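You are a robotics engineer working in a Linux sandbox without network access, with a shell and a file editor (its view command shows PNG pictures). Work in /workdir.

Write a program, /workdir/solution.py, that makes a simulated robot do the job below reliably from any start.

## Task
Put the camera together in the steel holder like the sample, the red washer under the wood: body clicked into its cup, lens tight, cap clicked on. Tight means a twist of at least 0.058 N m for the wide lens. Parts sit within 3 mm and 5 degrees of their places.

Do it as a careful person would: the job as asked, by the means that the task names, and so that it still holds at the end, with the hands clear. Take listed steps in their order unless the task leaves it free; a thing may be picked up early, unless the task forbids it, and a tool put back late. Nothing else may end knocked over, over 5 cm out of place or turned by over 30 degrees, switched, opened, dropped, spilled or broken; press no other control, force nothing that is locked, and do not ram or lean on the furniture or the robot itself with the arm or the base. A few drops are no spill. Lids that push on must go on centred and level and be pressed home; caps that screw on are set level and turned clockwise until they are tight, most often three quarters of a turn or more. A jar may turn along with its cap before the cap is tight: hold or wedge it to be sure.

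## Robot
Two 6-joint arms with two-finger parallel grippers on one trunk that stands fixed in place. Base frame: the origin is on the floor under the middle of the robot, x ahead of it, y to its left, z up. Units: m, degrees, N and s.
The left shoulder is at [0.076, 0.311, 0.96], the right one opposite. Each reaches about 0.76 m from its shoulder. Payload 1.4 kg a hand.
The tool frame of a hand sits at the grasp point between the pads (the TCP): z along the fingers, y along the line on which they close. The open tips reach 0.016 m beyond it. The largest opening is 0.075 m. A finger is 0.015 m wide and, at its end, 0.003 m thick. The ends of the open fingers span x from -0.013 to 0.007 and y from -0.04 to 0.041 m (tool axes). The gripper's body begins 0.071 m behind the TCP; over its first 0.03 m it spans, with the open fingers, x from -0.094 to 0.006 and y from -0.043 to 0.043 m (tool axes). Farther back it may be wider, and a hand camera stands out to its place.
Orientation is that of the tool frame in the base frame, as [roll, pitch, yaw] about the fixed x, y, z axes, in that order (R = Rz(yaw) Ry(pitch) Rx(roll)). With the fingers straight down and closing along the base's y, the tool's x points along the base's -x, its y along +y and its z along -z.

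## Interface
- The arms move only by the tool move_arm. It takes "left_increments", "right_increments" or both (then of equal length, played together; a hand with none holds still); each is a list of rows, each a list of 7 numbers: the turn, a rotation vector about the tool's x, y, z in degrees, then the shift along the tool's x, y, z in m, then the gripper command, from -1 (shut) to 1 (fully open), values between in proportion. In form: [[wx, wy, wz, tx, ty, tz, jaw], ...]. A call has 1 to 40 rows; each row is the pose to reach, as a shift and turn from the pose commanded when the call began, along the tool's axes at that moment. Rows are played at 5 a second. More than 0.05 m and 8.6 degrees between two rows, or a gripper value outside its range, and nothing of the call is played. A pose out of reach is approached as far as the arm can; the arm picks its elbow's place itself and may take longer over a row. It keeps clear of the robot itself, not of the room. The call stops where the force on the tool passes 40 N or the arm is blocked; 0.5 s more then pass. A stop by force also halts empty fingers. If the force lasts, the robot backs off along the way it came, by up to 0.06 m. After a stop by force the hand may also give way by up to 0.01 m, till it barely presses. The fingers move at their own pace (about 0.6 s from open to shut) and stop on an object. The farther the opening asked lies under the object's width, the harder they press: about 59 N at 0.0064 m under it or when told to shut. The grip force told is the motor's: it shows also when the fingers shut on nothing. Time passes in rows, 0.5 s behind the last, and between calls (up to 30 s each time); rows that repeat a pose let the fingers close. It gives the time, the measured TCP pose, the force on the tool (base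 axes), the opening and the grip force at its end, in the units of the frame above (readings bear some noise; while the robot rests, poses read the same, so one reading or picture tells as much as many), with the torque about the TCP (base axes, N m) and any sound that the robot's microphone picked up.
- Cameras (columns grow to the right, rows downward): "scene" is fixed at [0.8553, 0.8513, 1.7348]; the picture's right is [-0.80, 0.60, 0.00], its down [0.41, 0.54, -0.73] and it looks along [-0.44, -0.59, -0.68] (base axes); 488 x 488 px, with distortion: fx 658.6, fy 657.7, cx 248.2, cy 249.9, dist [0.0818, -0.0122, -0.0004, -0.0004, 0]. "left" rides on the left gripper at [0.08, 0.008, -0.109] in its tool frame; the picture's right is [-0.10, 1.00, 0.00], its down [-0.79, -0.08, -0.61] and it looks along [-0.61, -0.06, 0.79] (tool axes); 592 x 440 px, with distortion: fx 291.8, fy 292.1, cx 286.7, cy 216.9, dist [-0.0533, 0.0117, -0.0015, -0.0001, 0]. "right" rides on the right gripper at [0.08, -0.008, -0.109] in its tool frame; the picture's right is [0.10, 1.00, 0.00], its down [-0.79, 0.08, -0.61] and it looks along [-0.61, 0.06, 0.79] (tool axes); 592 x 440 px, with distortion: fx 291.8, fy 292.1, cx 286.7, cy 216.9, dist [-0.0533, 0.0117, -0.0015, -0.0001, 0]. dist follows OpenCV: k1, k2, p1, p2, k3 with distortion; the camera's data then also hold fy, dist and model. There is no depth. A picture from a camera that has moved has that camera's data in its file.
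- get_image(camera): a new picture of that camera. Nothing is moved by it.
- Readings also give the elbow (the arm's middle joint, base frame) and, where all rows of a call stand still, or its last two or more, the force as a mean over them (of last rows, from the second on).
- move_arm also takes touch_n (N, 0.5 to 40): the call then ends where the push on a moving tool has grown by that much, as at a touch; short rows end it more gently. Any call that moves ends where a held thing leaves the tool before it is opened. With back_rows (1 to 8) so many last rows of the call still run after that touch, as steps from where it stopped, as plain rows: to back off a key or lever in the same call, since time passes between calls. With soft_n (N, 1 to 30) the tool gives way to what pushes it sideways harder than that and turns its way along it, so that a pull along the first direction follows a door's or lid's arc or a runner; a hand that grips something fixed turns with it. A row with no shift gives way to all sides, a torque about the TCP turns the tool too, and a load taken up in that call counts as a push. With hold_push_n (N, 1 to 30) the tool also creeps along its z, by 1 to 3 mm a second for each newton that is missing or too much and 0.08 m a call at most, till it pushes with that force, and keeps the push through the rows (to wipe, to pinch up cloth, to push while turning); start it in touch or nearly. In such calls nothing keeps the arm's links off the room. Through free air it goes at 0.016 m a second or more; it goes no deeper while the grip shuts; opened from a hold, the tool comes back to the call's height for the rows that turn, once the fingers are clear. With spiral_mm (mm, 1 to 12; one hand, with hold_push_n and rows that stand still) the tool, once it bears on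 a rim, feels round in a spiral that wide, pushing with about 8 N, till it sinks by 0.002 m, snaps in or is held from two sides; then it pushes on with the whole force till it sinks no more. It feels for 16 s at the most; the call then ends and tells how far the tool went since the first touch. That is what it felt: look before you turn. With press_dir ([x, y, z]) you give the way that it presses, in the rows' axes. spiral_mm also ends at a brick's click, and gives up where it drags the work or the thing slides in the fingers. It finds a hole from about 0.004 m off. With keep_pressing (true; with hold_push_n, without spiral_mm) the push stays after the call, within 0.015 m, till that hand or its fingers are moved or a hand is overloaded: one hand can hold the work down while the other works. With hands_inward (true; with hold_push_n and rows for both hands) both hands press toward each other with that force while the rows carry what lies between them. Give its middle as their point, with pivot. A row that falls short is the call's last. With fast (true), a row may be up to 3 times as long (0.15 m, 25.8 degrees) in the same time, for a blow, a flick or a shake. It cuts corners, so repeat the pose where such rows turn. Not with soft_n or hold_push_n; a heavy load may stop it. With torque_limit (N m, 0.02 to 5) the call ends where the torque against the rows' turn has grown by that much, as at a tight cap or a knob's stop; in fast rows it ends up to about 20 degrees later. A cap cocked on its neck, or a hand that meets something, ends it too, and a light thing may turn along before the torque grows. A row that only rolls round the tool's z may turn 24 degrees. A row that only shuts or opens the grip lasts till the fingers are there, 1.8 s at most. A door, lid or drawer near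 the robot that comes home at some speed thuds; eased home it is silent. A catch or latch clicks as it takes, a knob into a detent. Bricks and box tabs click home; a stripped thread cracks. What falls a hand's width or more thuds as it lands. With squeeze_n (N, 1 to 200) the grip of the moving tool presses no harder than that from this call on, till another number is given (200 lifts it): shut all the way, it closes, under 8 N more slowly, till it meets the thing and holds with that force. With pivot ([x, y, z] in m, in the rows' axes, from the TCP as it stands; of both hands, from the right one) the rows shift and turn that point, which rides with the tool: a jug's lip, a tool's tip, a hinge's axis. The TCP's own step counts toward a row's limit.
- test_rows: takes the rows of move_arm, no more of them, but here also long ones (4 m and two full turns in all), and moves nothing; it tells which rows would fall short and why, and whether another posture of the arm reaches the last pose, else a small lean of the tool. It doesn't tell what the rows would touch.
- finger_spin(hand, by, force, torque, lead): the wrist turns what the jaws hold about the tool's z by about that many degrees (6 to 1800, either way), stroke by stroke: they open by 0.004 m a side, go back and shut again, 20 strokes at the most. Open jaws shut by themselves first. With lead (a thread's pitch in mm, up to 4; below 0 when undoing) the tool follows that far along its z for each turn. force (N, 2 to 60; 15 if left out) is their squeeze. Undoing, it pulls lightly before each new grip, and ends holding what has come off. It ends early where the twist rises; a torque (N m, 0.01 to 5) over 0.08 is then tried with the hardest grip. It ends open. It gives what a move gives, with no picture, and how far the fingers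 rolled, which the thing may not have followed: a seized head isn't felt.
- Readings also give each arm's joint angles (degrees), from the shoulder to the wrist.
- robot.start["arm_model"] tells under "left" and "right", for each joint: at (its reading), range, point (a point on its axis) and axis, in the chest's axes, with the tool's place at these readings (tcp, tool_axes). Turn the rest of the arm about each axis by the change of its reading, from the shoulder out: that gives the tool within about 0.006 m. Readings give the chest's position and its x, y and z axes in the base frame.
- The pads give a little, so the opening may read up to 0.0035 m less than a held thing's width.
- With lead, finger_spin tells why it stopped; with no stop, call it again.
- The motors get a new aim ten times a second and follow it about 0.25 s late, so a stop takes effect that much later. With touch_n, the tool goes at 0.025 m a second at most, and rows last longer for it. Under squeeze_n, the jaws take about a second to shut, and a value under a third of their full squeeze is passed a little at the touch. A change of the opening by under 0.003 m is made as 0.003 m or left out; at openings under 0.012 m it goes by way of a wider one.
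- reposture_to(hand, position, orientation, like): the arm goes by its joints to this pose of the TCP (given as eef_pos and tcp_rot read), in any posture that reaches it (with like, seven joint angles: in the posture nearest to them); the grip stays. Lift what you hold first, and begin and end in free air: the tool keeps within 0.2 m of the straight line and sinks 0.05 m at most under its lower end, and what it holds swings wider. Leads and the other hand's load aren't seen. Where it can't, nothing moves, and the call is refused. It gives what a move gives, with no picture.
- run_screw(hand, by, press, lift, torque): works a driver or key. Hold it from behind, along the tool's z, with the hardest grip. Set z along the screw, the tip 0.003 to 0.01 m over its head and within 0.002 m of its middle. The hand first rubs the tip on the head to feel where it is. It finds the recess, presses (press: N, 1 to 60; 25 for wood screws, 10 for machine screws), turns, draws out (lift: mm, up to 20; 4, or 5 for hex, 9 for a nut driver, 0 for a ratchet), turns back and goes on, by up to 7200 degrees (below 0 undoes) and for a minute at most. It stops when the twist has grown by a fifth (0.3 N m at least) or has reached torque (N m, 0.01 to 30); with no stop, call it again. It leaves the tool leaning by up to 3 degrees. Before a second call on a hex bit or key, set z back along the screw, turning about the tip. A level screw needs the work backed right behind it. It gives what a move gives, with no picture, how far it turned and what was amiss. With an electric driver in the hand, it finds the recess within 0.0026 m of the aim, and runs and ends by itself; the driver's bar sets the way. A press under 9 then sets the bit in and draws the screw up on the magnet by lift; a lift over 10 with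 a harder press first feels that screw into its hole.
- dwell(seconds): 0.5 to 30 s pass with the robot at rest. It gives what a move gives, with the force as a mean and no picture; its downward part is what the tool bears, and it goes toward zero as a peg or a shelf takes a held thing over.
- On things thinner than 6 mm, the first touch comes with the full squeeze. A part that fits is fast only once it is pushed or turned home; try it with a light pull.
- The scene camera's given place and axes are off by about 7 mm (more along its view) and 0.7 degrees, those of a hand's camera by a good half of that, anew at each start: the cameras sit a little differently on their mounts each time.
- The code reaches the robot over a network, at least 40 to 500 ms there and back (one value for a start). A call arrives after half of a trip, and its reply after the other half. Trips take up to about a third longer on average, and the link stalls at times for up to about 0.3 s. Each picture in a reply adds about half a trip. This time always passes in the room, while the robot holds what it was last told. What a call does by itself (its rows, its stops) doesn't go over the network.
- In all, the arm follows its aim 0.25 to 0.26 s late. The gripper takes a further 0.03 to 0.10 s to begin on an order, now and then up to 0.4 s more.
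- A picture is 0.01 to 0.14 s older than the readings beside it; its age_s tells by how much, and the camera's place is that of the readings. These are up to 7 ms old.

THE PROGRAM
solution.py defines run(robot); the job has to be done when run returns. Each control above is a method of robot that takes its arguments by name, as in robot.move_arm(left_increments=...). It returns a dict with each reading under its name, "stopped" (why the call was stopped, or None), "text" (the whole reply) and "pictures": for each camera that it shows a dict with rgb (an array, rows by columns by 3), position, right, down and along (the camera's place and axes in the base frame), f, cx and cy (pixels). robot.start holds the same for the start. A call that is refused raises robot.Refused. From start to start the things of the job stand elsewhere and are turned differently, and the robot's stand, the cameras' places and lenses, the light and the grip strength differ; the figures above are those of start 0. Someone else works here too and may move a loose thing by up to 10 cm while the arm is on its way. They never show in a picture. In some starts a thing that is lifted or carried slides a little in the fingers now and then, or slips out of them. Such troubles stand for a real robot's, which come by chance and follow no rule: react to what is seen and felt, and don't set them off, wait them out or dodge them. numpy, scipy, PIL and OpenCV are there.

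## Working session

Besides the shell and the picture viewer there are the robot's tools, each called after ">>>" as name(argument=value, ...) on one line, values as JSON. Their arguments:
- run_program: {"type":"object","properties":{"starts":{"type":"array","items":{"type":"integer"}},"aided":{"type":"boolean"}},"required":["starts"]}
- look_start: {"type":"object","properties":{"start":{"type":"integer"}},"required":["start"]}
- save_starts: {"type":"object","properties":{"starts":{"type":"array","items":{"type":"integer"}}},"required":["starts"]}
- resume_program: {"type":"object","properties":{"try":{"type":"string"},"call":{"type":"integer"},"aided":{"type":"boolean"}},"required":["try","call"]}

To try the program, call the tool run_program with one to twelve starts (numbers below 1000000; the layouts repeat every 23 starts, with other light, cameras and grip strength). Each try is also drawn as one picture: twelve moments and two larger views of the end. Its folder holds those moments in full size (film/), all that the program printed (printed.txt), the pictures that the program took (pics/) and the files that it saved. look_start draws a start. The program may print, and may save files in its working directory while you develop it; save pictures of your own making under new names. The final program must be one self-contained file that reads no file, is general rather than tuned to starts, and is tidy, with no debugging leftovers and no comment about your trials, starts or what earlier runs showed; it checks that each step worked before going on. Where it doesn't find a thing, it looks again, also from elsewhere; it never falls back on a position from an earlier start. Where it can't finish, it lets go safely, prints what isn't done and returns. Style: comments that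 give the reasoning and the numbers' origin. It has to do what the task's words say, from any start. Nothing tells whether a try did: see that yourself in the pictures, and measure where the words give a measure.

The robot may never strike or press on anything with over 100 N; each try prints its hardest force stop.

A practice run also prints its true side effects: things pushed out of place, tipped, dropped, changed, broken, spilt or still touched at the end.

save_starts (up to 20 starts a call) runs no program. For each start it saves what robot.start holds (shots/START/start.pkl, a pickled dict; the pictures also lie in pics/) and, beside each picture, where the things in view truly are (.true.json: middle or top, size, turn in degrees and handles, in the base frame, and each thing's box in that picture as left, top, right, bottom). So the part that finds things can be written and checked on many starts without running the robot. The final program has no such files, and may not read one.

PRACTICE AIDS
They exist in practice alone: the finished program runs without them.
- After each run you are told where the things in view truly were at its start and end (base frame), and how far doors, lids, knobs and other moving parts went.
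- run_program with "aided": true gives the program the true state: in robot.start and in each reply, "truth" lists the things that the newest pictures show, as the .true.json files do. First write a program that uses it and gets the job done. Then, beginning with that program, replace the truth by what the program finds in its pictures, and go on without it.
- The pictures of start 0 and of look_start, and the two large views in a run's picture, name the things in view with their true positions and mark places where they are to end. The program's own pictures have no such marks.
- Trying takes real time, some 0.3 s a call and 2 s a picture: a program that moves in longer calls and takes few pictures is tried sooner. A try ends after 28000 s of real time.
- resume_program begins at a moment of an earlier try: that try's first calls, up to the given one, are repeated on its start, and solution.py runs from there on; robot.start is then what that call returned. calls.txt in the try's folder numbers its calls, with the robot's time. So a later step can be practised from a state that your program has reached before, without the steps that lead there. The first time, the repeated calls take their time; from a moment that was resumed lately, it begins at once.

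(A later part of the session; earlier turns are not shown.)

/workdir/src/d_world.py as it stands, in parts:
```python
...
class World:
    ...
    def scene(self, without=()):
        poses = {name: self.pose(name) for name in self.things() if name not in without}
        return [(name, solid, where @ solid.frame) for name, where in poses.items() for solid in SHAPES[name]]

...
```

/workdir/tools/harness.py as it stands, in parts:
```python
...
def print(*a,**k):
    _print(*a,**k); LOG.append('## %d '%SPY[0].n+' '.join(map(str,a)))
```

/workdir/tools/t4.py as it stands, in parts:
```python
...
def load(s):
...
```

```bash
cd /workdir; cat src/h_job.py
```

```text
# ---------------------------------------------------------------- the job

# Squeeze (N) on each part, and its weight (N), which the soft arm has to be led against.
SQUEEZES = {"cup": 25, "body": 50, "washer": 10, "wood": 50, "plate": 20, "lens": 20, "cap": 12}
WEIGHTS = {"cup": 0.2, "body": 0.4, "washer": 0, "wood": 1.0, "plate": 0.2, "lens": 0.15, "cap": 0}
# How far over its seat (mm) a part rests until it is clicked or screwed down.
PROUD = {"body": 1.5, "lens": 2.8, "cap": 0.6}
# Places on the board (m) to look at: side, x, y. The first four cover the board and the table just before it.
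VIEWS = [("left", -0.08, 0.22), ("left", -0.07, 0.02), ("right", -0.07, -0.02), ("right", -0.08, -0.2),
         ("left", -0.12, 0.33), ("left", 0.06, 0.3), ("left", -0.14, 0.1), ("left", 0.07, 0.1),
         ("right", -0.14, -0.1), ("right", -0.12, -0.32), ("right", 0.07, -0.07), ("right", 0.04, -0.33)]
# How a held part may have slid between the pads since the last picture (mm, degrees): as a rule, and at worst.
CREPT, SLID = spread_of([0.7, 0.05, 0.7], [0.2, 1.5, 0.2]), spread_of([6, 0.3, 6], [2, 15, 2])


class Stuck(Exception):
    """The job can't be carried on."""


class Job:
    def __init__(self, robot):
        self.world = World(robot, {side: Arm(robot, side) for side in SIDES})
        self.hands = {side: Hand(self.world, side) for side in SIDES}
        self.hand, self.done = self.hands["left"], []

    def use(self, side):
        """The hand that works next; the other one waits out at its side."""
        if side != self.hand.side:
            self.hand.park()
        self.hand = self.hands[side]
        return self.hand

    def loose(self):
        return [name for name in SEATS if name not in self.world.built() and name != self.hand.held]

    def heard_snap(self):
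        return any("snap" in arm.sounds for arm in self.world.arms.values())

    def forget_sounds(self):
        for arm in self.world.arms.values():
            arm.sounds = ""

    # ------------------------------------------------------------ looking

    def survey(self):
        world = self.world
        for hand in self.hands.values():
            hand.arm.jump(hand.rest)
            hand.parked = True
        if not any(find_board(world, world.picture(camera)) for camera in ("scene", "scene", "left", "right")):
            raise Stuck("the kit board is nowhere to be seen")
        for i, (side, x, y) in enumerate(VIEWS):
            if i < 4 or any(name not in world.state for name in SEATS):
                self.view(side, carry(world.pose("board"), [x, y, 0]), 0.28, 30)

    def view(self, side, target, distance, slope, aside=0, least=1.15):
        """Looks at a place, if that can be done, and brings all loose parts in sight up to date."""
        tool = view_pose(self.world, side, target, distance, slope, aside)
        if tool is not None:
            hand = self.use(side)
            hand.arm.opening = OPEN
            hand.go(tool)
            review(self.world, hand.look(), self.loose(), least)

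    def locate(self, name, near):
        """Looks for a part round where it was last seen and then everywhere, the second time from other angles
        and with less asked of the match."""
        board, side = self.world.pose("board"), self.hand.side
        places = [(side, near)] + sorted(((side, carry(board, [x, y, 0])) for side, x, y in VIEWS),
                                         key=lambda view: np.linalg.norm(view[1] - near))
        for distance, slope, aside, least in [(0.26, 30, 0, 1.15), (0.2, 40, 30, 1.0), (0.3, 20, -30, 1.0)]:
            for side, target in places:
                if name in self.world.state:
                    return
                self.view(side, target, distance, slope, aside, least)
        if name not in self.world.state:
            raise Stuck(f"the {name} is nowhere to be seen")

    def sight_held(self):
        """Measures how the part sits in the fingers."""
        world, name = self.world, self.hand.held
        if not self.hand.holds():
            raise Lost(f"the {name} has slipped out")
        picture = self.hand.look()
        world.doubt(name, CREPT)
        fit, cov = judged(world, picture, name), world.cov.copy()
        world.doubt(name, SLID)
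        slid = judged(world, picture, name, 4)
        world.cov = cov
        fit = slid if slid.worth > fit.worth + 0.08 else fit
        trace("held", name, fit, slid)
        if fit.score < 0.25:
            raise Lost(f"the {name} can't be made out between the fingers")
        world.adopt(fit)

    def inspect(self, name):
        """After letting go over the holder: is the part down on its seat, perched above it, or gone?"""
        world, bearer = self.world, BEARERS[name]
        world.forget(name)
        picture = self.hand.look()
        rest = shifted(inverse(seat(bearer)) @ seat(name), PROUD.get(name, 0) * MM * UP)
        starts = [(rest, spread_of([0.7, 0.7, 1], [1, 1, 3]), 0.1)]
        starts += [(shifted(rest, above * MM * UP), spread_of([3, 3, 4], [8, 8, 6]), 0)
                   for above in np.arange(4, GATES[name][0] - SEATS[name] + 5, 6)]
        best = best_of(world, picture, name, bearer, starts, whole=False)
        if best.worth < 0.6:
            trace("inspect", name, best)
            return
        off = twist_between(rest, best.where)
        trace("inspect", name, best, off)
        if np.linalg.norm(off[:3]) < 2.2 * MM and np.linalg.norm(off[3:5]) < 4 * DEG:
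            world.put(name, bearer, best.where, spread_of(0.4, 0.7), local=True)
        else:
            world.put(name, "board", world.pose(bearer) @ best.where, spread_of(1.5, 3))

    # ------------------------------------------------------------ taking and putting

    def grip_on(self, name, move):
        """The planned grip on the part as it is now known to lie, turned as little as its symmetry allows."""
        turns = pose(np.zeros(3), spins(2, np.arange(0, 360, 1 if SYMMETRY[name] is ROUND else 180)))
        tools = self.world.pose(name) @ turns @ move.grip
        return tools[np.argmax((tools[:, :3, :3] * move.take[:3, :3]).sum((1, 2)))]

    def take(self, name, move):
        """Comes in on the part in three steps with a look at each, and stops short if it no longer lies as planned."""
        world, hand = self.world, self.use(move.side)
        hand.arm.opening = min(move.width + COMING, OPEN)
        hand.go(shifted(move.take, 0.04 * way_back(move.take)))
        for back in (0.018, 0, None):
            picture = hand.look()
            if back:
                review(world, picture, [other for other in self.loose() if other != name])
            world.doubt(name, spread_of([1.5, 1.5, 0.3], [1, 1, 2]))
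            fit = judged(world, picture, name)
            trace("take", name, fit)
            if fit.worth < 0.75:
                world.forget(name)
                review(world, picture, [name])
                raise Lost(f"the {name} isn't where it was")
            world.adopt(fit)
            if name == "cup" and cup_is_reversed(world, picture) > 0.1:
                world.put(name, "board", world.pose(name) @ pose([0, 0, SHAPES[name][0].high[2]], about_y(180)), spread_of(1, 2))
                raise Lost("the cup lies the other way round")
            grip = self.grip_on(name, move)
            off = twist_between(move.take, grip)
            if np.linalg.norm(off[:3]) > 7 * MM or np.linalg.norm(off[3:]) > 7 * DEG:
                raise Lost(f"the {name} lies otherwise than was thought")
            if back is not None:
                hand.line(shifted(grip, back * way_back(grip)), 0.6 * hand.SLOW)
        hand.settle(grip, carry(grip, PAD_END), 1.2 * MM, 3)
        lay = inverse(hand.pose()) @ world.pose(name)
        hand.fingers(0, squeeze_n=SQUEEZES[name])
        # The pads give, so the width reads up to 3.5 mm short.
        if not -4 * MM < hand.arm.width - move.width < 1.5 * MM:
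            raise Lost(f"the fingers didn't close on the {name}")
        # The pads centre the part and square it up; along them it stays as it lay.
        planned, centre = inverse(move.grip), carry(move.grip, PAD_END)
        held = shifted(planned, (carry(lay, centre) - carry(planned, centre)) * [1, 0, 1])
        world.put(name, hand.side, held, spread_of([1.5, 0.3, 1.5], [0.7, 2.5, 0.7]), local=True)
        hand.held, hand.held_width, hand.arm.load = name, hand.arm.width, WEIGHTS[name]
        hand.shift(0.025 * UP, 0.6 * hand.SLOW, free=False)
        self.sight_held()

    def let_go(self):
        hand = self.hand
        hand.fingers(hand.arm.width + LEAVING + 1 * MM)
        hand.held, hand.arm.load = None, 0
        hand.draw_back()

    def still_fits(self, name, move):
        """Raises if the part has slid so far in the fingers that the move has to be planned anew."""
        off = self.world.state[name] @ move.grip
        axis = self.world.state[name][:3, 2]
        if np.linalg.norm(carry(off, PAD_END) - PAD_END) > 4 * MM or angle_between(axis, move.grip[2, :3]) > 6:
            raise Lost(f"the {name} has slid in the fingers")

    def put_down(self, name, move):
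        world, hand = self.world, self.hand
        rest = move.put @ inverse(move.grip)
        hand.go(shifted(move.put, 0.025 * UP))
        self.sight_held()
        self.still_fits(name, move)
        hand.line(shifted(rest, 5 * MM * UP) @ inverse(world.state[name]), 0.6 * hand.SLOW)
        self.sight_held()
        hand.line(shifted(rest, -1 * MM * UP) @ inverse(world.state[name]), hand.CREEP, free=False)
        self.let_go()
        world.put(name, "board", rest, spread_of([3, 3, 0.5], [1, 1, 5]))
        review(world, hand.look(), [name])

    def over_seat(self, name, height):
        """The tool's pose that puts the held part upright on its bearer's axis, its origin at height (mm)."""
        world, bearer = self.world, BEARERS[name]
        holder = world.pose("holder")
        part, stack = inverse(holder) @ world.pose(name), inverse(holder) @ world.pose(bearer)
        yaw = heading((turn(np.cross(part[:3, 2], UP)) @ part[:3, :3])[:, 0])
        if SYMMETRY[name] is HALF_TURN:
            yaw -= wrapped(yaw - heading(seat(name)[:3, 0]), 180)
        centre = stack[:3, 3] + stack[:3, 2] * (height * MM - stack[2, 3])
        return holder @ pose(centre, about_z(yaw)) @ inverse(world.state[name])

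    def height_of(self, name):
        return (inverse(self.world.pose("holder")) @ self.world.pose(name))[2, 3] / MM

    def align(self, name, height, aside):
        """Looks and corrects in turn until the part is within 0.5 mm of the axis, or of a point beside it."""
        hand = self.hand
        for _ in range(3):
            self.sight_held()
            goal, before = shifted(self.over_seat(name, height), aside), hand.arm.joints
            hand.settle(goal, carry(goal, self.world.state[name][:3, 3]), 0.5 * MM)
            if before is hand.arm.joints:
                break

    def put_in(self, name, move):
        world, hand = self.world, self.hand
        self.loosen_stack()
        top, bottom = GATES[name][0], SEATS[name] + RELEASES[name]
        hand.go(shifted(move.put, (top + 8 - bottom) * MM * UP))
        self.sight_held()
        self.still_fits(name, move)
        hand.line(self.over_seat(name, top + 3), hand.CREEP)
        self.align(name, top + 3, np.zeros(3))
        self.forget_sounds()
        for gate in GATES[name]:
            self.pass_gate(name, gate, max(gate - 6, bottom))
        hand.shift((bottom - self.height_of(name)) * MM * UP, hand.CREEP, free=False)
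        if name == "body":
            self.click_body()
        self.let_go()
        self.loosen_stack()
        self.inspect(name)

    def loosen_stack(self):
        """The holder stands loose on the board, and each part has some play in it: a touch may have moved them."""
        self.world.doubt("holder", spread_of([0.7, 0.7, 0], [0, 0, 0.4]))
        for name in self.world.built():
            self.world.doubt(name, spread_of([0.25, 0.25, 0.05], [0.4, 0.4, 0.7] if name in ("cup", "body") else [0, 0, 0.7]))

    def pass_gate(self, name, gate, below):
        """Lowers the part just past a narrow place. If it catches there, the soft arm merely rests on it; it is
        lifted and lined up again, then tried 0.8 mm to each side of where the pictures put the axis."""
        hand = self.hand
        for aside in np.array([(0, 0), (0, 0), (1, 0), (-1, 0), (0, 1), (0, -1), (1.5, 1.5), (-1.5, -1.5), (0, 0)]) * 0.8 * MM:
            hand.line(shifted(self.over_seat(name, below), [*aside, 0]), hand.CREEP, free=False)
            self.sight_held()
            trace("gate", name, gate, self.height_of(name))
            if self.height_of(name) < below + 2.5:
                return
            hand.shift((gate + 2.5 - self.height_of(name)) * MM * UP, hand.CREEP, free=False)
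            self.loosen_stack()
            self.align(name, gate + 2.5, [*aside, 0])
        raise Lost(f"the {name} won't go in")

    # ------------------------------------------------------------ making parts fast

    def click_body(self):
        """The body is pressed while still in the grip, which guides it; its catch takes some 15 N."""
        self.hand.shift((SEATS["body"] - self.height_of("body")) * MM * UP, self.hand.CREEP, free=False)
        for force in (18, 21, 24, 27, 30):
            if not self.heard_snap():
                self.hand.arm.press(force)
                trace("press", force)
        if self.heard_snap():
            self.done.append("body")

    def press_top(self, name, forces):
        """Presses on the middle of a part's top with the shut fingertips, harder each time, until it snaps."""
        world, tip = self.world, np.array([6, 0, 15.5]) * MM
        plan = plan_strokes(world, name)
        hand, axes = self.use(plan.side), (world.pose("holder") @ plan.tools[len(plan.tools) // 2])[:3, :3]

        def above(height):
            return pose(carry(world.pose(name), [0, 0, HULLS[name][:, 2].max() + height]) - axes @ tip, axes)

        hand.go(above(25 * MM))
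        hand.fingers(0, squeeze_n=20)
        hand.look()
        hand.line(above(4 * MM), 0.6 * hand.SLOW)
        hand.look()
        hand.settle(above(4 * MM), carry(above(4 * MM), tip), 0.8 * MM)
        hand.line(above(0), hand.CREEP, free=False)
        for force in forces:
            if not self.heard_snap():
                hand.arm.press(force)
                trace("press", force)
        hand.draw_back()
        self.loosen_stack()
        hand.fingers(OPEN)
        self.inspect(name)
        if self.heard_snap() and name in world.built():
            self.done.append(name)

    def tighten_lens(self):
        """Turns the lens clockwise stroke by stroke; its 1 mm thread takes about three turns. The stop at 0.08 N m
        is well over the 0.058 N m asked for. Should it be missed, the pads slip at about 0.16 N m."""
        world, plan = self.world, plan_strokes(self.world, "lens")
        hand, gap = self.use(plan.side), 2 * SHAPES["lens"][0].r + 10 * MM

        def arc():
            return shifted(world.pose("holder") @ plan.tools, world.pose("lens")[:3, 3] - carry(world.pose("holder"), seat("lens")[:3, 3]))

        hand.arm.opening, stops = gap, 0
        hand.go(shifted(arc()[0], 0.03 * way_back(arc()[0])))
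        hand.look()
        hand.line(shifted(arc()[0], 3 * MM * UP), 0.6 * hand.SLOW)
        for _ in range(24):
            world.doubt("lens", spread_of([0.1, 0.1, 0.4], 0.1))
            self.loosen_stack()
            hand.look()
            tools = arc()
            hand.settle(tools[0], carry(tools[0], PAD_END), 0.8 * MM, 3)
            hand.fingers(0, squeeze_n=20)
            if not -4 * MM < hand.arm.width - 2 * SHAPES["lens"][0].r < 1.5 * MM:
                raise Lost("the fingers didn't close on the lens")
            # One call for the whole stroke: the growth of the torque is counted from each call's start.
            stopped = hand.arm.follow(world.postures(hand.side, tools[1:]), 0.029, torque_limit=0.08)
            hand.fingers(gap)
            if stopped and "torque" not in stopped:
                raise Lost(stopped)
            trace("stroke", self.height_of("lens"), stopped)
            # A second stop in a row shows that the first wasn't a jolt.
            stops = stops + 1 if stopped else 0
            if stops == 2:
                break
            reached = np.argmax((tools[:, :3, :3] * hand.pose()[:3, :3]).sum((1, 2)))
            hand.move(world.postures(hand.side, tools[reached::-1]), hand.BRISK)
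        hand.draw_back()
        world.doubt("lens", spread_of([0.1, 0.1, 1.5], 0.1))
        hand.look()
        trace("lens", self.height_of("lens"), stops)
        if stops == 2 and self.height_of("lens") < SEATS["lens"] + 1.6:
            self.done.append("lens")

    # ------------------------------------------------------------ one part after the other

    def advance(self, name):
        """The next step for a part, from whatever state it is in."""
        world, hand = self.world, self.hand
        if name in world.built():
            if name == "lens":
                self.tighten_lens()
            elif name in PROUD:
                self.press_top(name, (4, 7, 10, 14, 18, 22) if name == "cap" else (18, 22, 26))
            else:
                self.done.append(name)
        elif name not in world.state:
            self.locate(name, self.last_seen)
        else:
            self.last_seen = world.pose(name)[:3, 3]
            move = plan_move(world, name, hand.held and hand.side, hand.held_width)
            trace("plan", name, move)
            if move is None:
                raise Stuck(f"there is no way to take the {name} from where it lies")
            if not hand.held:
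                self.take(name, move)
                self.still_fits(name, move)
            (self.put_in if move.final else self.put_down)(name, move)

    def recover(self, name):
        """Gets the hand clear after a mishap. What it no longer holds has to be looked for again."""
        world, hand = self.world, self.hand
        hand.fingers(hand.arm.opening)
        if hand.holds():
            over_holder = np.linalg.norm((world.pose(name) - world.pose("holder"))[:2, 3]) < 30 * MM
            hand.shift(max(GATES[name][0] + 8 - self.height_of(name), 0) * MM * over_holder * UP, hand.CREEP, free=False)
            return
        dropped, self.last_seen = hand.held, hand.pose()[:3, 3] * [1, 1, 0] + BOARD_HEIGHT * UP
        hand.fingers(max(hand.arm.opening, max(hand.arm.width, hand.held_width if dropped else 0) + LEAVING))
        hand.held, hand.arm.load = None, 0
        if dropped:
            world.forget(name)
        hand.draw_back()
        if dropped and np.linalg.norm(self.last_seen - world.pose("holder")[:3, 3]) < 60 * MM:
            self.loosen_stack()
            self.inspect(name)

    def install(self, name):
        self.last_seen = self.world.pose("board")[:3, 3]
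        troubled = False
        for _ in range(16):
            try:
                if troubled:
                    troubled = False
                    self.recover(name)
                self.advance(name)
            except Lost as trouble:
                print(f"{name}: {trouble}")
                troubled = True
            if name in self.done and name in self.world.built() and not troubled:
                return
        raise Stuck(f"the {name} couldn't be fitted")
```

```bash
cd /workdir; ls -ld --time-style=full-iso runs/015* runs/025* | awk '{print $7,$9}'; for d in runs/015*; do stat -c '%y' $d/printed.txt; done | cut -c12-19 | tr '\n' ' '; echo; ls runs/025_start13 | head -30; head -c 5000 runs/025_start13/trace.txt
```

```text
01:07:10.734530645 runs/015_start23
01:07:11.014530657 runs/015_start24
01:07:10.142530620 runs/015_start27
01:07:23.666531190 runs/015_start28
01:07:22.578531144 runs/015_start29
01:07:36.846531746 runs/015_start30
01:07:36.098531715 runs/015_start32
01:07:34.678531655 runs/015_start34
01:07:23.410531179 runs/015_start37
01:07:24.634531231 runs/015_start38
01:07:32.870531578 runs/015_start42
01:07:11.642530683 runs/015_start45
02:36:49.986757533 runs/025_start13
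01:07:07 01:07:07 01:07:06 01:07:19 01:07:19 01:07:33 01:07:32 01:07:31 01:07:19 01:07:20 01:07:29 01:07:07 
calls.txt
ck_body_109.pkl
ck_cup_79.pkl
ck_survey_15.pkl
film
film.png
log.pkl
pics
printed.txt
solution.py
trace.txt
15 plan cup right final c0.7 w31 take(h96 l25) put(h-0 l25)
19 take cup [w1.55 s0.72 i1.00] T: xyz [-68. -89.   0.] tilt 0.0 yaw 178 E: xyz [-67.4 -88.8  -0. ] tilt 0.8 yaw 0
21 take cup [w1.53 s0.68 i1.00] T: xyz [-68. -89.   0.] tilt 0.0 yaw 178 E: xyz [-67.9 -88.8   0.3] tilt 0.7 yaw 1
23 take cup [w1.53 s0.67 i1.00] T: xyz [-68. -89.   0.] tilt 0.0 yaw 178 E: xyz [-67.9 -88.5   0.4] tilt 1.0 yaw 1
27 held cup [w1.53 s0.59 i0.90] [w1.53 s0.59 i0.90] T: xyz [-67.  -89.3  23. ] tilt 1.0 yaw 177 E: xyz [-66.8 -88.8  24.1] tilt 1.3 yaw 99
30 held cup [w1.45 s0.58 i0.89] [w1.46 s0.58 i0.90] T: xyz [-1.3  1.1 60. ] tilt 1.0 yaw 76 E: xyz [-0.3  1.8 61.2] tilt 0.8 yaw -0
32 held cup [w1.53 s0.60 i0.90] [w1.54 s0.61 i0.91] T: xyz [ 1.4 -1.8 53. ] tilt 2.0 yaw 76 E: xyz [ 1.6 -1.9 54.4] tilt 0.1 yaw -0
39 held cup [w1.52 s0.60 i0.91] [w1.53 s0.60 i0.91] T: xyz [-1.9  0.2 57. ] tilt 3.0 yaw 76 E: xyz [-0.5  0.7 57.7] tilt 1.5 yaw -0
46 held cup [w1.53 s0.59 i0.91] [w1.53 s0.58 i0.91] T: xyz [-1.9 -0.8 55. ] tilt 3.0 yaw 76 E: xyz [-1.2 -0.3 54.9] tilt 1.4 yaw -1
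54 held cup [w1.54 s0.59 i0.84] [w1.54 s0.59 i0.84] T: xyz [-1.6 -0.8 45. ] tilt 2.0 yaw 76 E: xyz [-0.1 -0.9 45.1] tilt 0.3 yaw -1
54 gate cup 53 45.0 T: xyz [-1.6 -0.8 45. ] tilt 2.0 yaw 76 E: xyz [-0.1 -0.9 45. ] tilt 0.3 yaw -1
56 held cup [w1.49 s0.53 i0.48] [w1.51 s0.57 i0.48] T: xyz [-0.3 -0.9 21. ] tilt 1.0 yaw 75 E: xyz [ 0.5 -0.6 21.4] tilt 0.1 yaw -1
56 gate cup 24.3 21.7 T: xyz [-0.3 -0.9 21. ] tilt 1.0 yaw 75 E: xyz [ 0.3 -0.6 21.7] tilt 0.2 yaw -1
58 held cup [w1.51 s0.55 i0.54] [w1.51 s0.56 i0.54] T: xyz [-1.6 -0.8 24. ] tilt 2.0 yaw 75 E: xyz [-0.2 -1.  24.6] tilt 0.1 yaw -1
65 held cup [w1.53 s0.57 i0.57] [w1.54 s0.58 i0.57] T: xyz [-0.3 -0.9 26. ] tilt 1.0 yaw 75 E: xyz [-0.2 -0.4 26.9] tilt 0.7 yaw -2
72 held cup [w1.53 s0.58 i0.55] [w1.54 s0.58 i0.55] T: xyz [-1.3 -0.9 25. ] tilt 1.0 yaw 75 E: xyz [-0.7 -0.7 25.8] tilt 0.6 yaw -2
75 held cup [w1.59 s0.66 i0.43] [w1.59 s0.66 i0.43] T: xyz [-0.3  0.1 18. ] tilt 1.0 yaw 73 E: xyz [ 0.5 -0.1 22.2] tilt 0.2 yaw -2
75 gate cup 24.3 20.0 T: xyz [-0.3  0.1 18. ] tilt 1.0 yaw 73 E: xyz [-1.7 -0.1 20. ] tilt 0.3 yaw -2
79 inspect cup [w1.61] [-0.1 -0.1  0.8  0.2 -0.8  0. ] T: xyz [ 0.  0. 12.] tilt 0.0 yaw 74
79 plan body left final c1.4 w22 take(h-149 l24) put(h-10 l75)
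83 take body [w1.44 s0.65 i1.00] T: xyz [-192.8   16.2   18.8] tilt 97.0 yaw 97 E: xyz [-192.4   17.5   18.6] tilt 97.3 yaw 97
85 take body [w1.39 s0.66 i1.00] T: xyz [-192.8   16.2   18.8] tilt 97.0 yaw 97 E: xyz [-191.8   17.3   18.1] tilt 97.2 yaw 97
87 take body [w1.14 s0.57 i1.00] T: xyz [-192.8   16.2   18.8] tilt 97.0 yaw 97 E: xyz [-191.8   17.5   17.7] tilt 96.8 yaw 97
90 held body [w1.62 s0.66 i0.92] [w1.62 s0.66 i0.92] T: xyz [-192.8   16.2   40.8] tilt 97.0 yaw 97 E: xyz [-191.8   17.3   40.1] tilt 96.8 yaw 97
93 held body [w1.57 s0.68 i0.93] [w1.56 s0.68 i0.93] T: xyz [-1.  -6.  56.6] tilt 0.0 yaw 88 E: xyz [ 1.  -6.6 57.1] tilt 0.2 yaw 88
95 held body [w1.60 s0.68 i0.93] [w1.60 s0.68 i0.93] T: xyz [-3.7 -1.  53.6] tilt 1.0 yaw 90 E: xyz [-1.2 -0.9 54.3] tilt 0.5 yaw 90
98 held body [w1.61 s0.69 i0.93] [w1.61 s0.69 i0.92] T: xyz [-2.   0.  55.6] tilt 0.0 yaw 90 E: xyz [-0.1 -0.5 56.3] tilt 0.5 yaw 90
100 held body [w1.55 s0.64 i0.84] [w1.54 s0.64 i0.84] T: xyz [ 0.   1.  47.6] tilt 0.0 yaw 90 E: xyz [ 1.1  0.7 47.8] tilt 0.1 yaw 90
100 gate body 53 47.8 T: xyz [ 0.   1.  47.6] tilt 0.0 yaw 90 E: xyz [ 1.   0.7 47.8] tilt 0.1 yaw 90
102 held body [w1.54 s0.62 i0.75] [w1.54 s0.63 i0.75] T: xyz [-1.   0.  40.6] tilt 0.0 yaw 90 E: xyz [-0.2 -0.4 41.3] tilt 0.2 yaw 90
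102 gate body 47.5 41.3 T: xyz [-1.   0.  40.6] tilt 0.0 yaw 90 E: xyz [-0.1 -0.4 41.3] tilt 0.2 yaw 90
105 press 18
   !106 heard: snap
106 press 21
109 inspect body [w1.68] [-0.   0.  -1.7 -0.2  0.4 -0. ] T: xyz [ 0.   0.  25.6] tilt 0.0 yaw 90
109 plan washer right final c1.3 w38 take(h75 l49) put(h75 l50)
114 take washer [w1.63 s0.74 i0.88] T: xyz [-115.  205.    7.] tilt 0.0 yaw -90 E: xyz [-113.9  204.7    7.2] tilt 0.5 yaw -0
116 take washer [w1.59 s0.72 i0.84] T: xyz [-115.  205.    7.] tilt 0.0 yaw -90 E: xyz [-113.5  205.3    6.8] tilt 0.4 yaw -0
118 take washer [w1.51 s0.71 i0.85] T: xyz [-115.  205.    7.] tilt 0.0 yaw -90 E: xyz [-113.9  206.3    6.7] tilt 0.3 yaw -0
122 held washer [w1.46 s0.56 i0.82] [w1.46 s0.56 i0.82] T: xyz [-116.  204.   28.] tilt 1.0 yaw -90 E: xyz [-114.1  205.1   27.7] tilt 0.1 yaw 75
## 122 washer: the washer has slid in the fingers
124 plan washer right final c1.0 w36 take(h75 l50) put(h0 l51)
126 held washer [w1.48 s0.57 i0.83] [w1.49 s0.58 i0.81] T: xyz [  6.   1. 110.] tilt 1.0 yaw -165 E: xyz [  1.3   1.2 111.6] tilt 0.4 yaw -0
128 held washer [w1.47 s0.58 i0.85] [w1.00 s0.60 i0.78] T: xyz [  1.   0. 105.] tilt 0.0 yaw -165 E: xyz [ -1.    0.2 105.9] tilt 0.1 yaw -0
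130 held washer [w1.49 s0.59 i0.85] [w1.49 s0.59 i0.86] T: xyz [ -2.  -0. 106.] tilt 1.0 yaw -165 E: xyz [ -1.7  -0.1 106.1] tilt 0.6 yaw -0
133 held 
```

```bash
cd /workdir; df -h . | tail -1; du -sh runs; ls runs/025_start13/pics | sort -n | head -12 | tr '\n' ' '; head -20 runs/025_start13/calls.txt | cut -c1-100; python3 - <<'E'
import pickle
L=pickle.load(open('/workdir/runs/025_start13/log.pkl','rb'))
for i,(n,k,o,c) in enumerate(L[:135]):
    if 'squeeze_n' in k:
        s='left' if 'left_increments' in k else 'right'
        print(i+1,k['squeeze_n'],o[s+'_width'],o[s+'_gripper_force'])
import glob
for d in sorted(glob.glob('/workdir/runs/020*')):
  L=pickle.load(open(d+'/log.pkl','rb'))
  for i,(n,k,o,c) in enumerate(L):
    if 'squeeze_n' in k:
        s='left' if 'left_increments' in k else 'right'
        print(d[-10:],i+1,k['squeeze_n'],o[s+'_width'],o[s+'_gripper_force'])
E
python3 -c "
import json,glob
t=json.load(open(glob.glob('/workdir/shots/13/pics/*scene.true.json')[0]))
for x in (t if isinstance(t,list) else t['things']): print({k:x[k] for k in x if k in('name','size','centre','yaw','tilt')})"
```

```text
/dev/vda        252G  3.0G   79G   4% /
729M	runs
000_left.json 000_left.png 000_right.json 000_right.png 000_scene.json 000_scene.png 003_scene.json 003_scene.png 006_left.json 006_left.png 009_left.json 009_left.png 1 0.9 s reposture_to
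2 2.3 s reposture_to
3 2.4 s get_image
4 7.4 s move_arm
5 7.6 s get_image
6 13.8 s move_arm
7 13.9 s get_image
8 22.5 s move_arm
9 29.5 s move_arm
10 29.5 s get_image
11 34.7 s move_arm
12 34.8 s get_image
13 41.8 s move_arm
14 45.4 s move_arm
15 45.4 s get_image
16 52.1 s move_arm
17 57.2 s move_arm
18 62.4 s move_arm
19 62.5 s get_image
20 66.4 s move_arm
25 25 0.0295 21.0
88 50 0.022 54.7
120 10 0.0363 14.4
020_start3 8 10 0.0372 15.2
020_start3 32 50 0.0498 45.3
020_start3 66 20 0.0447 14.0
020_start3 96 20 0.0317 0.1
{'name': 'grooved cup', 'centre': [0.437, -0.079, 0.776], 'size': [0.031, 0.031, 0.036], 'yaw': 178.0, 'tilt': 0}
{'name': 'red washer', 'centre': [0.39, 0.215, 0.767], 'size': [0.038, 0.038, 0.004], 'yaw': -90.0, 'tilt': 0}
{'name': 'door piece', 'centre': [0.347, -0.164, 0.775], 'size': [0.11, 0.05, 0.035], 'yaw': 74.0, 'tilt': 0}
{'name': 'brass plate', 'centre': [0.485, 0.22, 0.767], 'size': [0.046, 0.046, 0.004], 'yaw': -90.0, 'tilt': 0}
{'name': 'camera body', 'centre': [0.351, 0.031, 0.772], 'size': [0.035, 0.031, 0.079], 'yaw': 97.0, 'tilt': 97}
{'name': 'wide lens', 'centre': [0.485, 0.302, 0.766], 'size': [0.03, 0.03, 0.017], 'yaw': 81.0, 'tilt': 0}
{'name': 'lens cap', 'centre': [0.431, -0.017, 0.764], 'size': [0.035, 0.035, 0.012], 'yaw': -95.0, 'tilt': 0}
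{'name': 'camera sample', 'centre': [0.493, -0.18, 0.788], 'size': [0.14, 0.14, 0.06], 'yaw': -90.0, 'tilt': 0}
{'name': 'white kit board', 'centre': [0.445, 0.01, 0.766], 'size': [0.6, 0.25, 0.032], 'yaw': -90.0, 'tilt': 0}
{'name': 'camera holder', 'centre': [0.505, 0.01, 0.795], 'size': [0.12, 0.084, 0.074], 'yaw': -90.0, 'tilt': 0}
{'name': 'left mouse button', 'centre': [0.587, 0.419, 0.763]}
{'name': 'right mouse button', 'centre': [0.607, 0.432, 0.763]}
{'name': 'computer mouse', 'centre': [0.612, 0.4, 0.762], 'size': [0.113, 0.06, 0.024], 'yaw': 120.0, 'tilt': 0}
{'name': 'power bank', 'centre': [0.671, -0.356, 0.761], 'size': [0.062, 0.022, 0.094], 'yaw': -20.0, 'tilt': 90}
{'name': 'left alt key', 'centre': [0.629, 0.554, 0.759]}
{'name': 'space key', 'centre': [0.655, 0.5, 0.759]}
```

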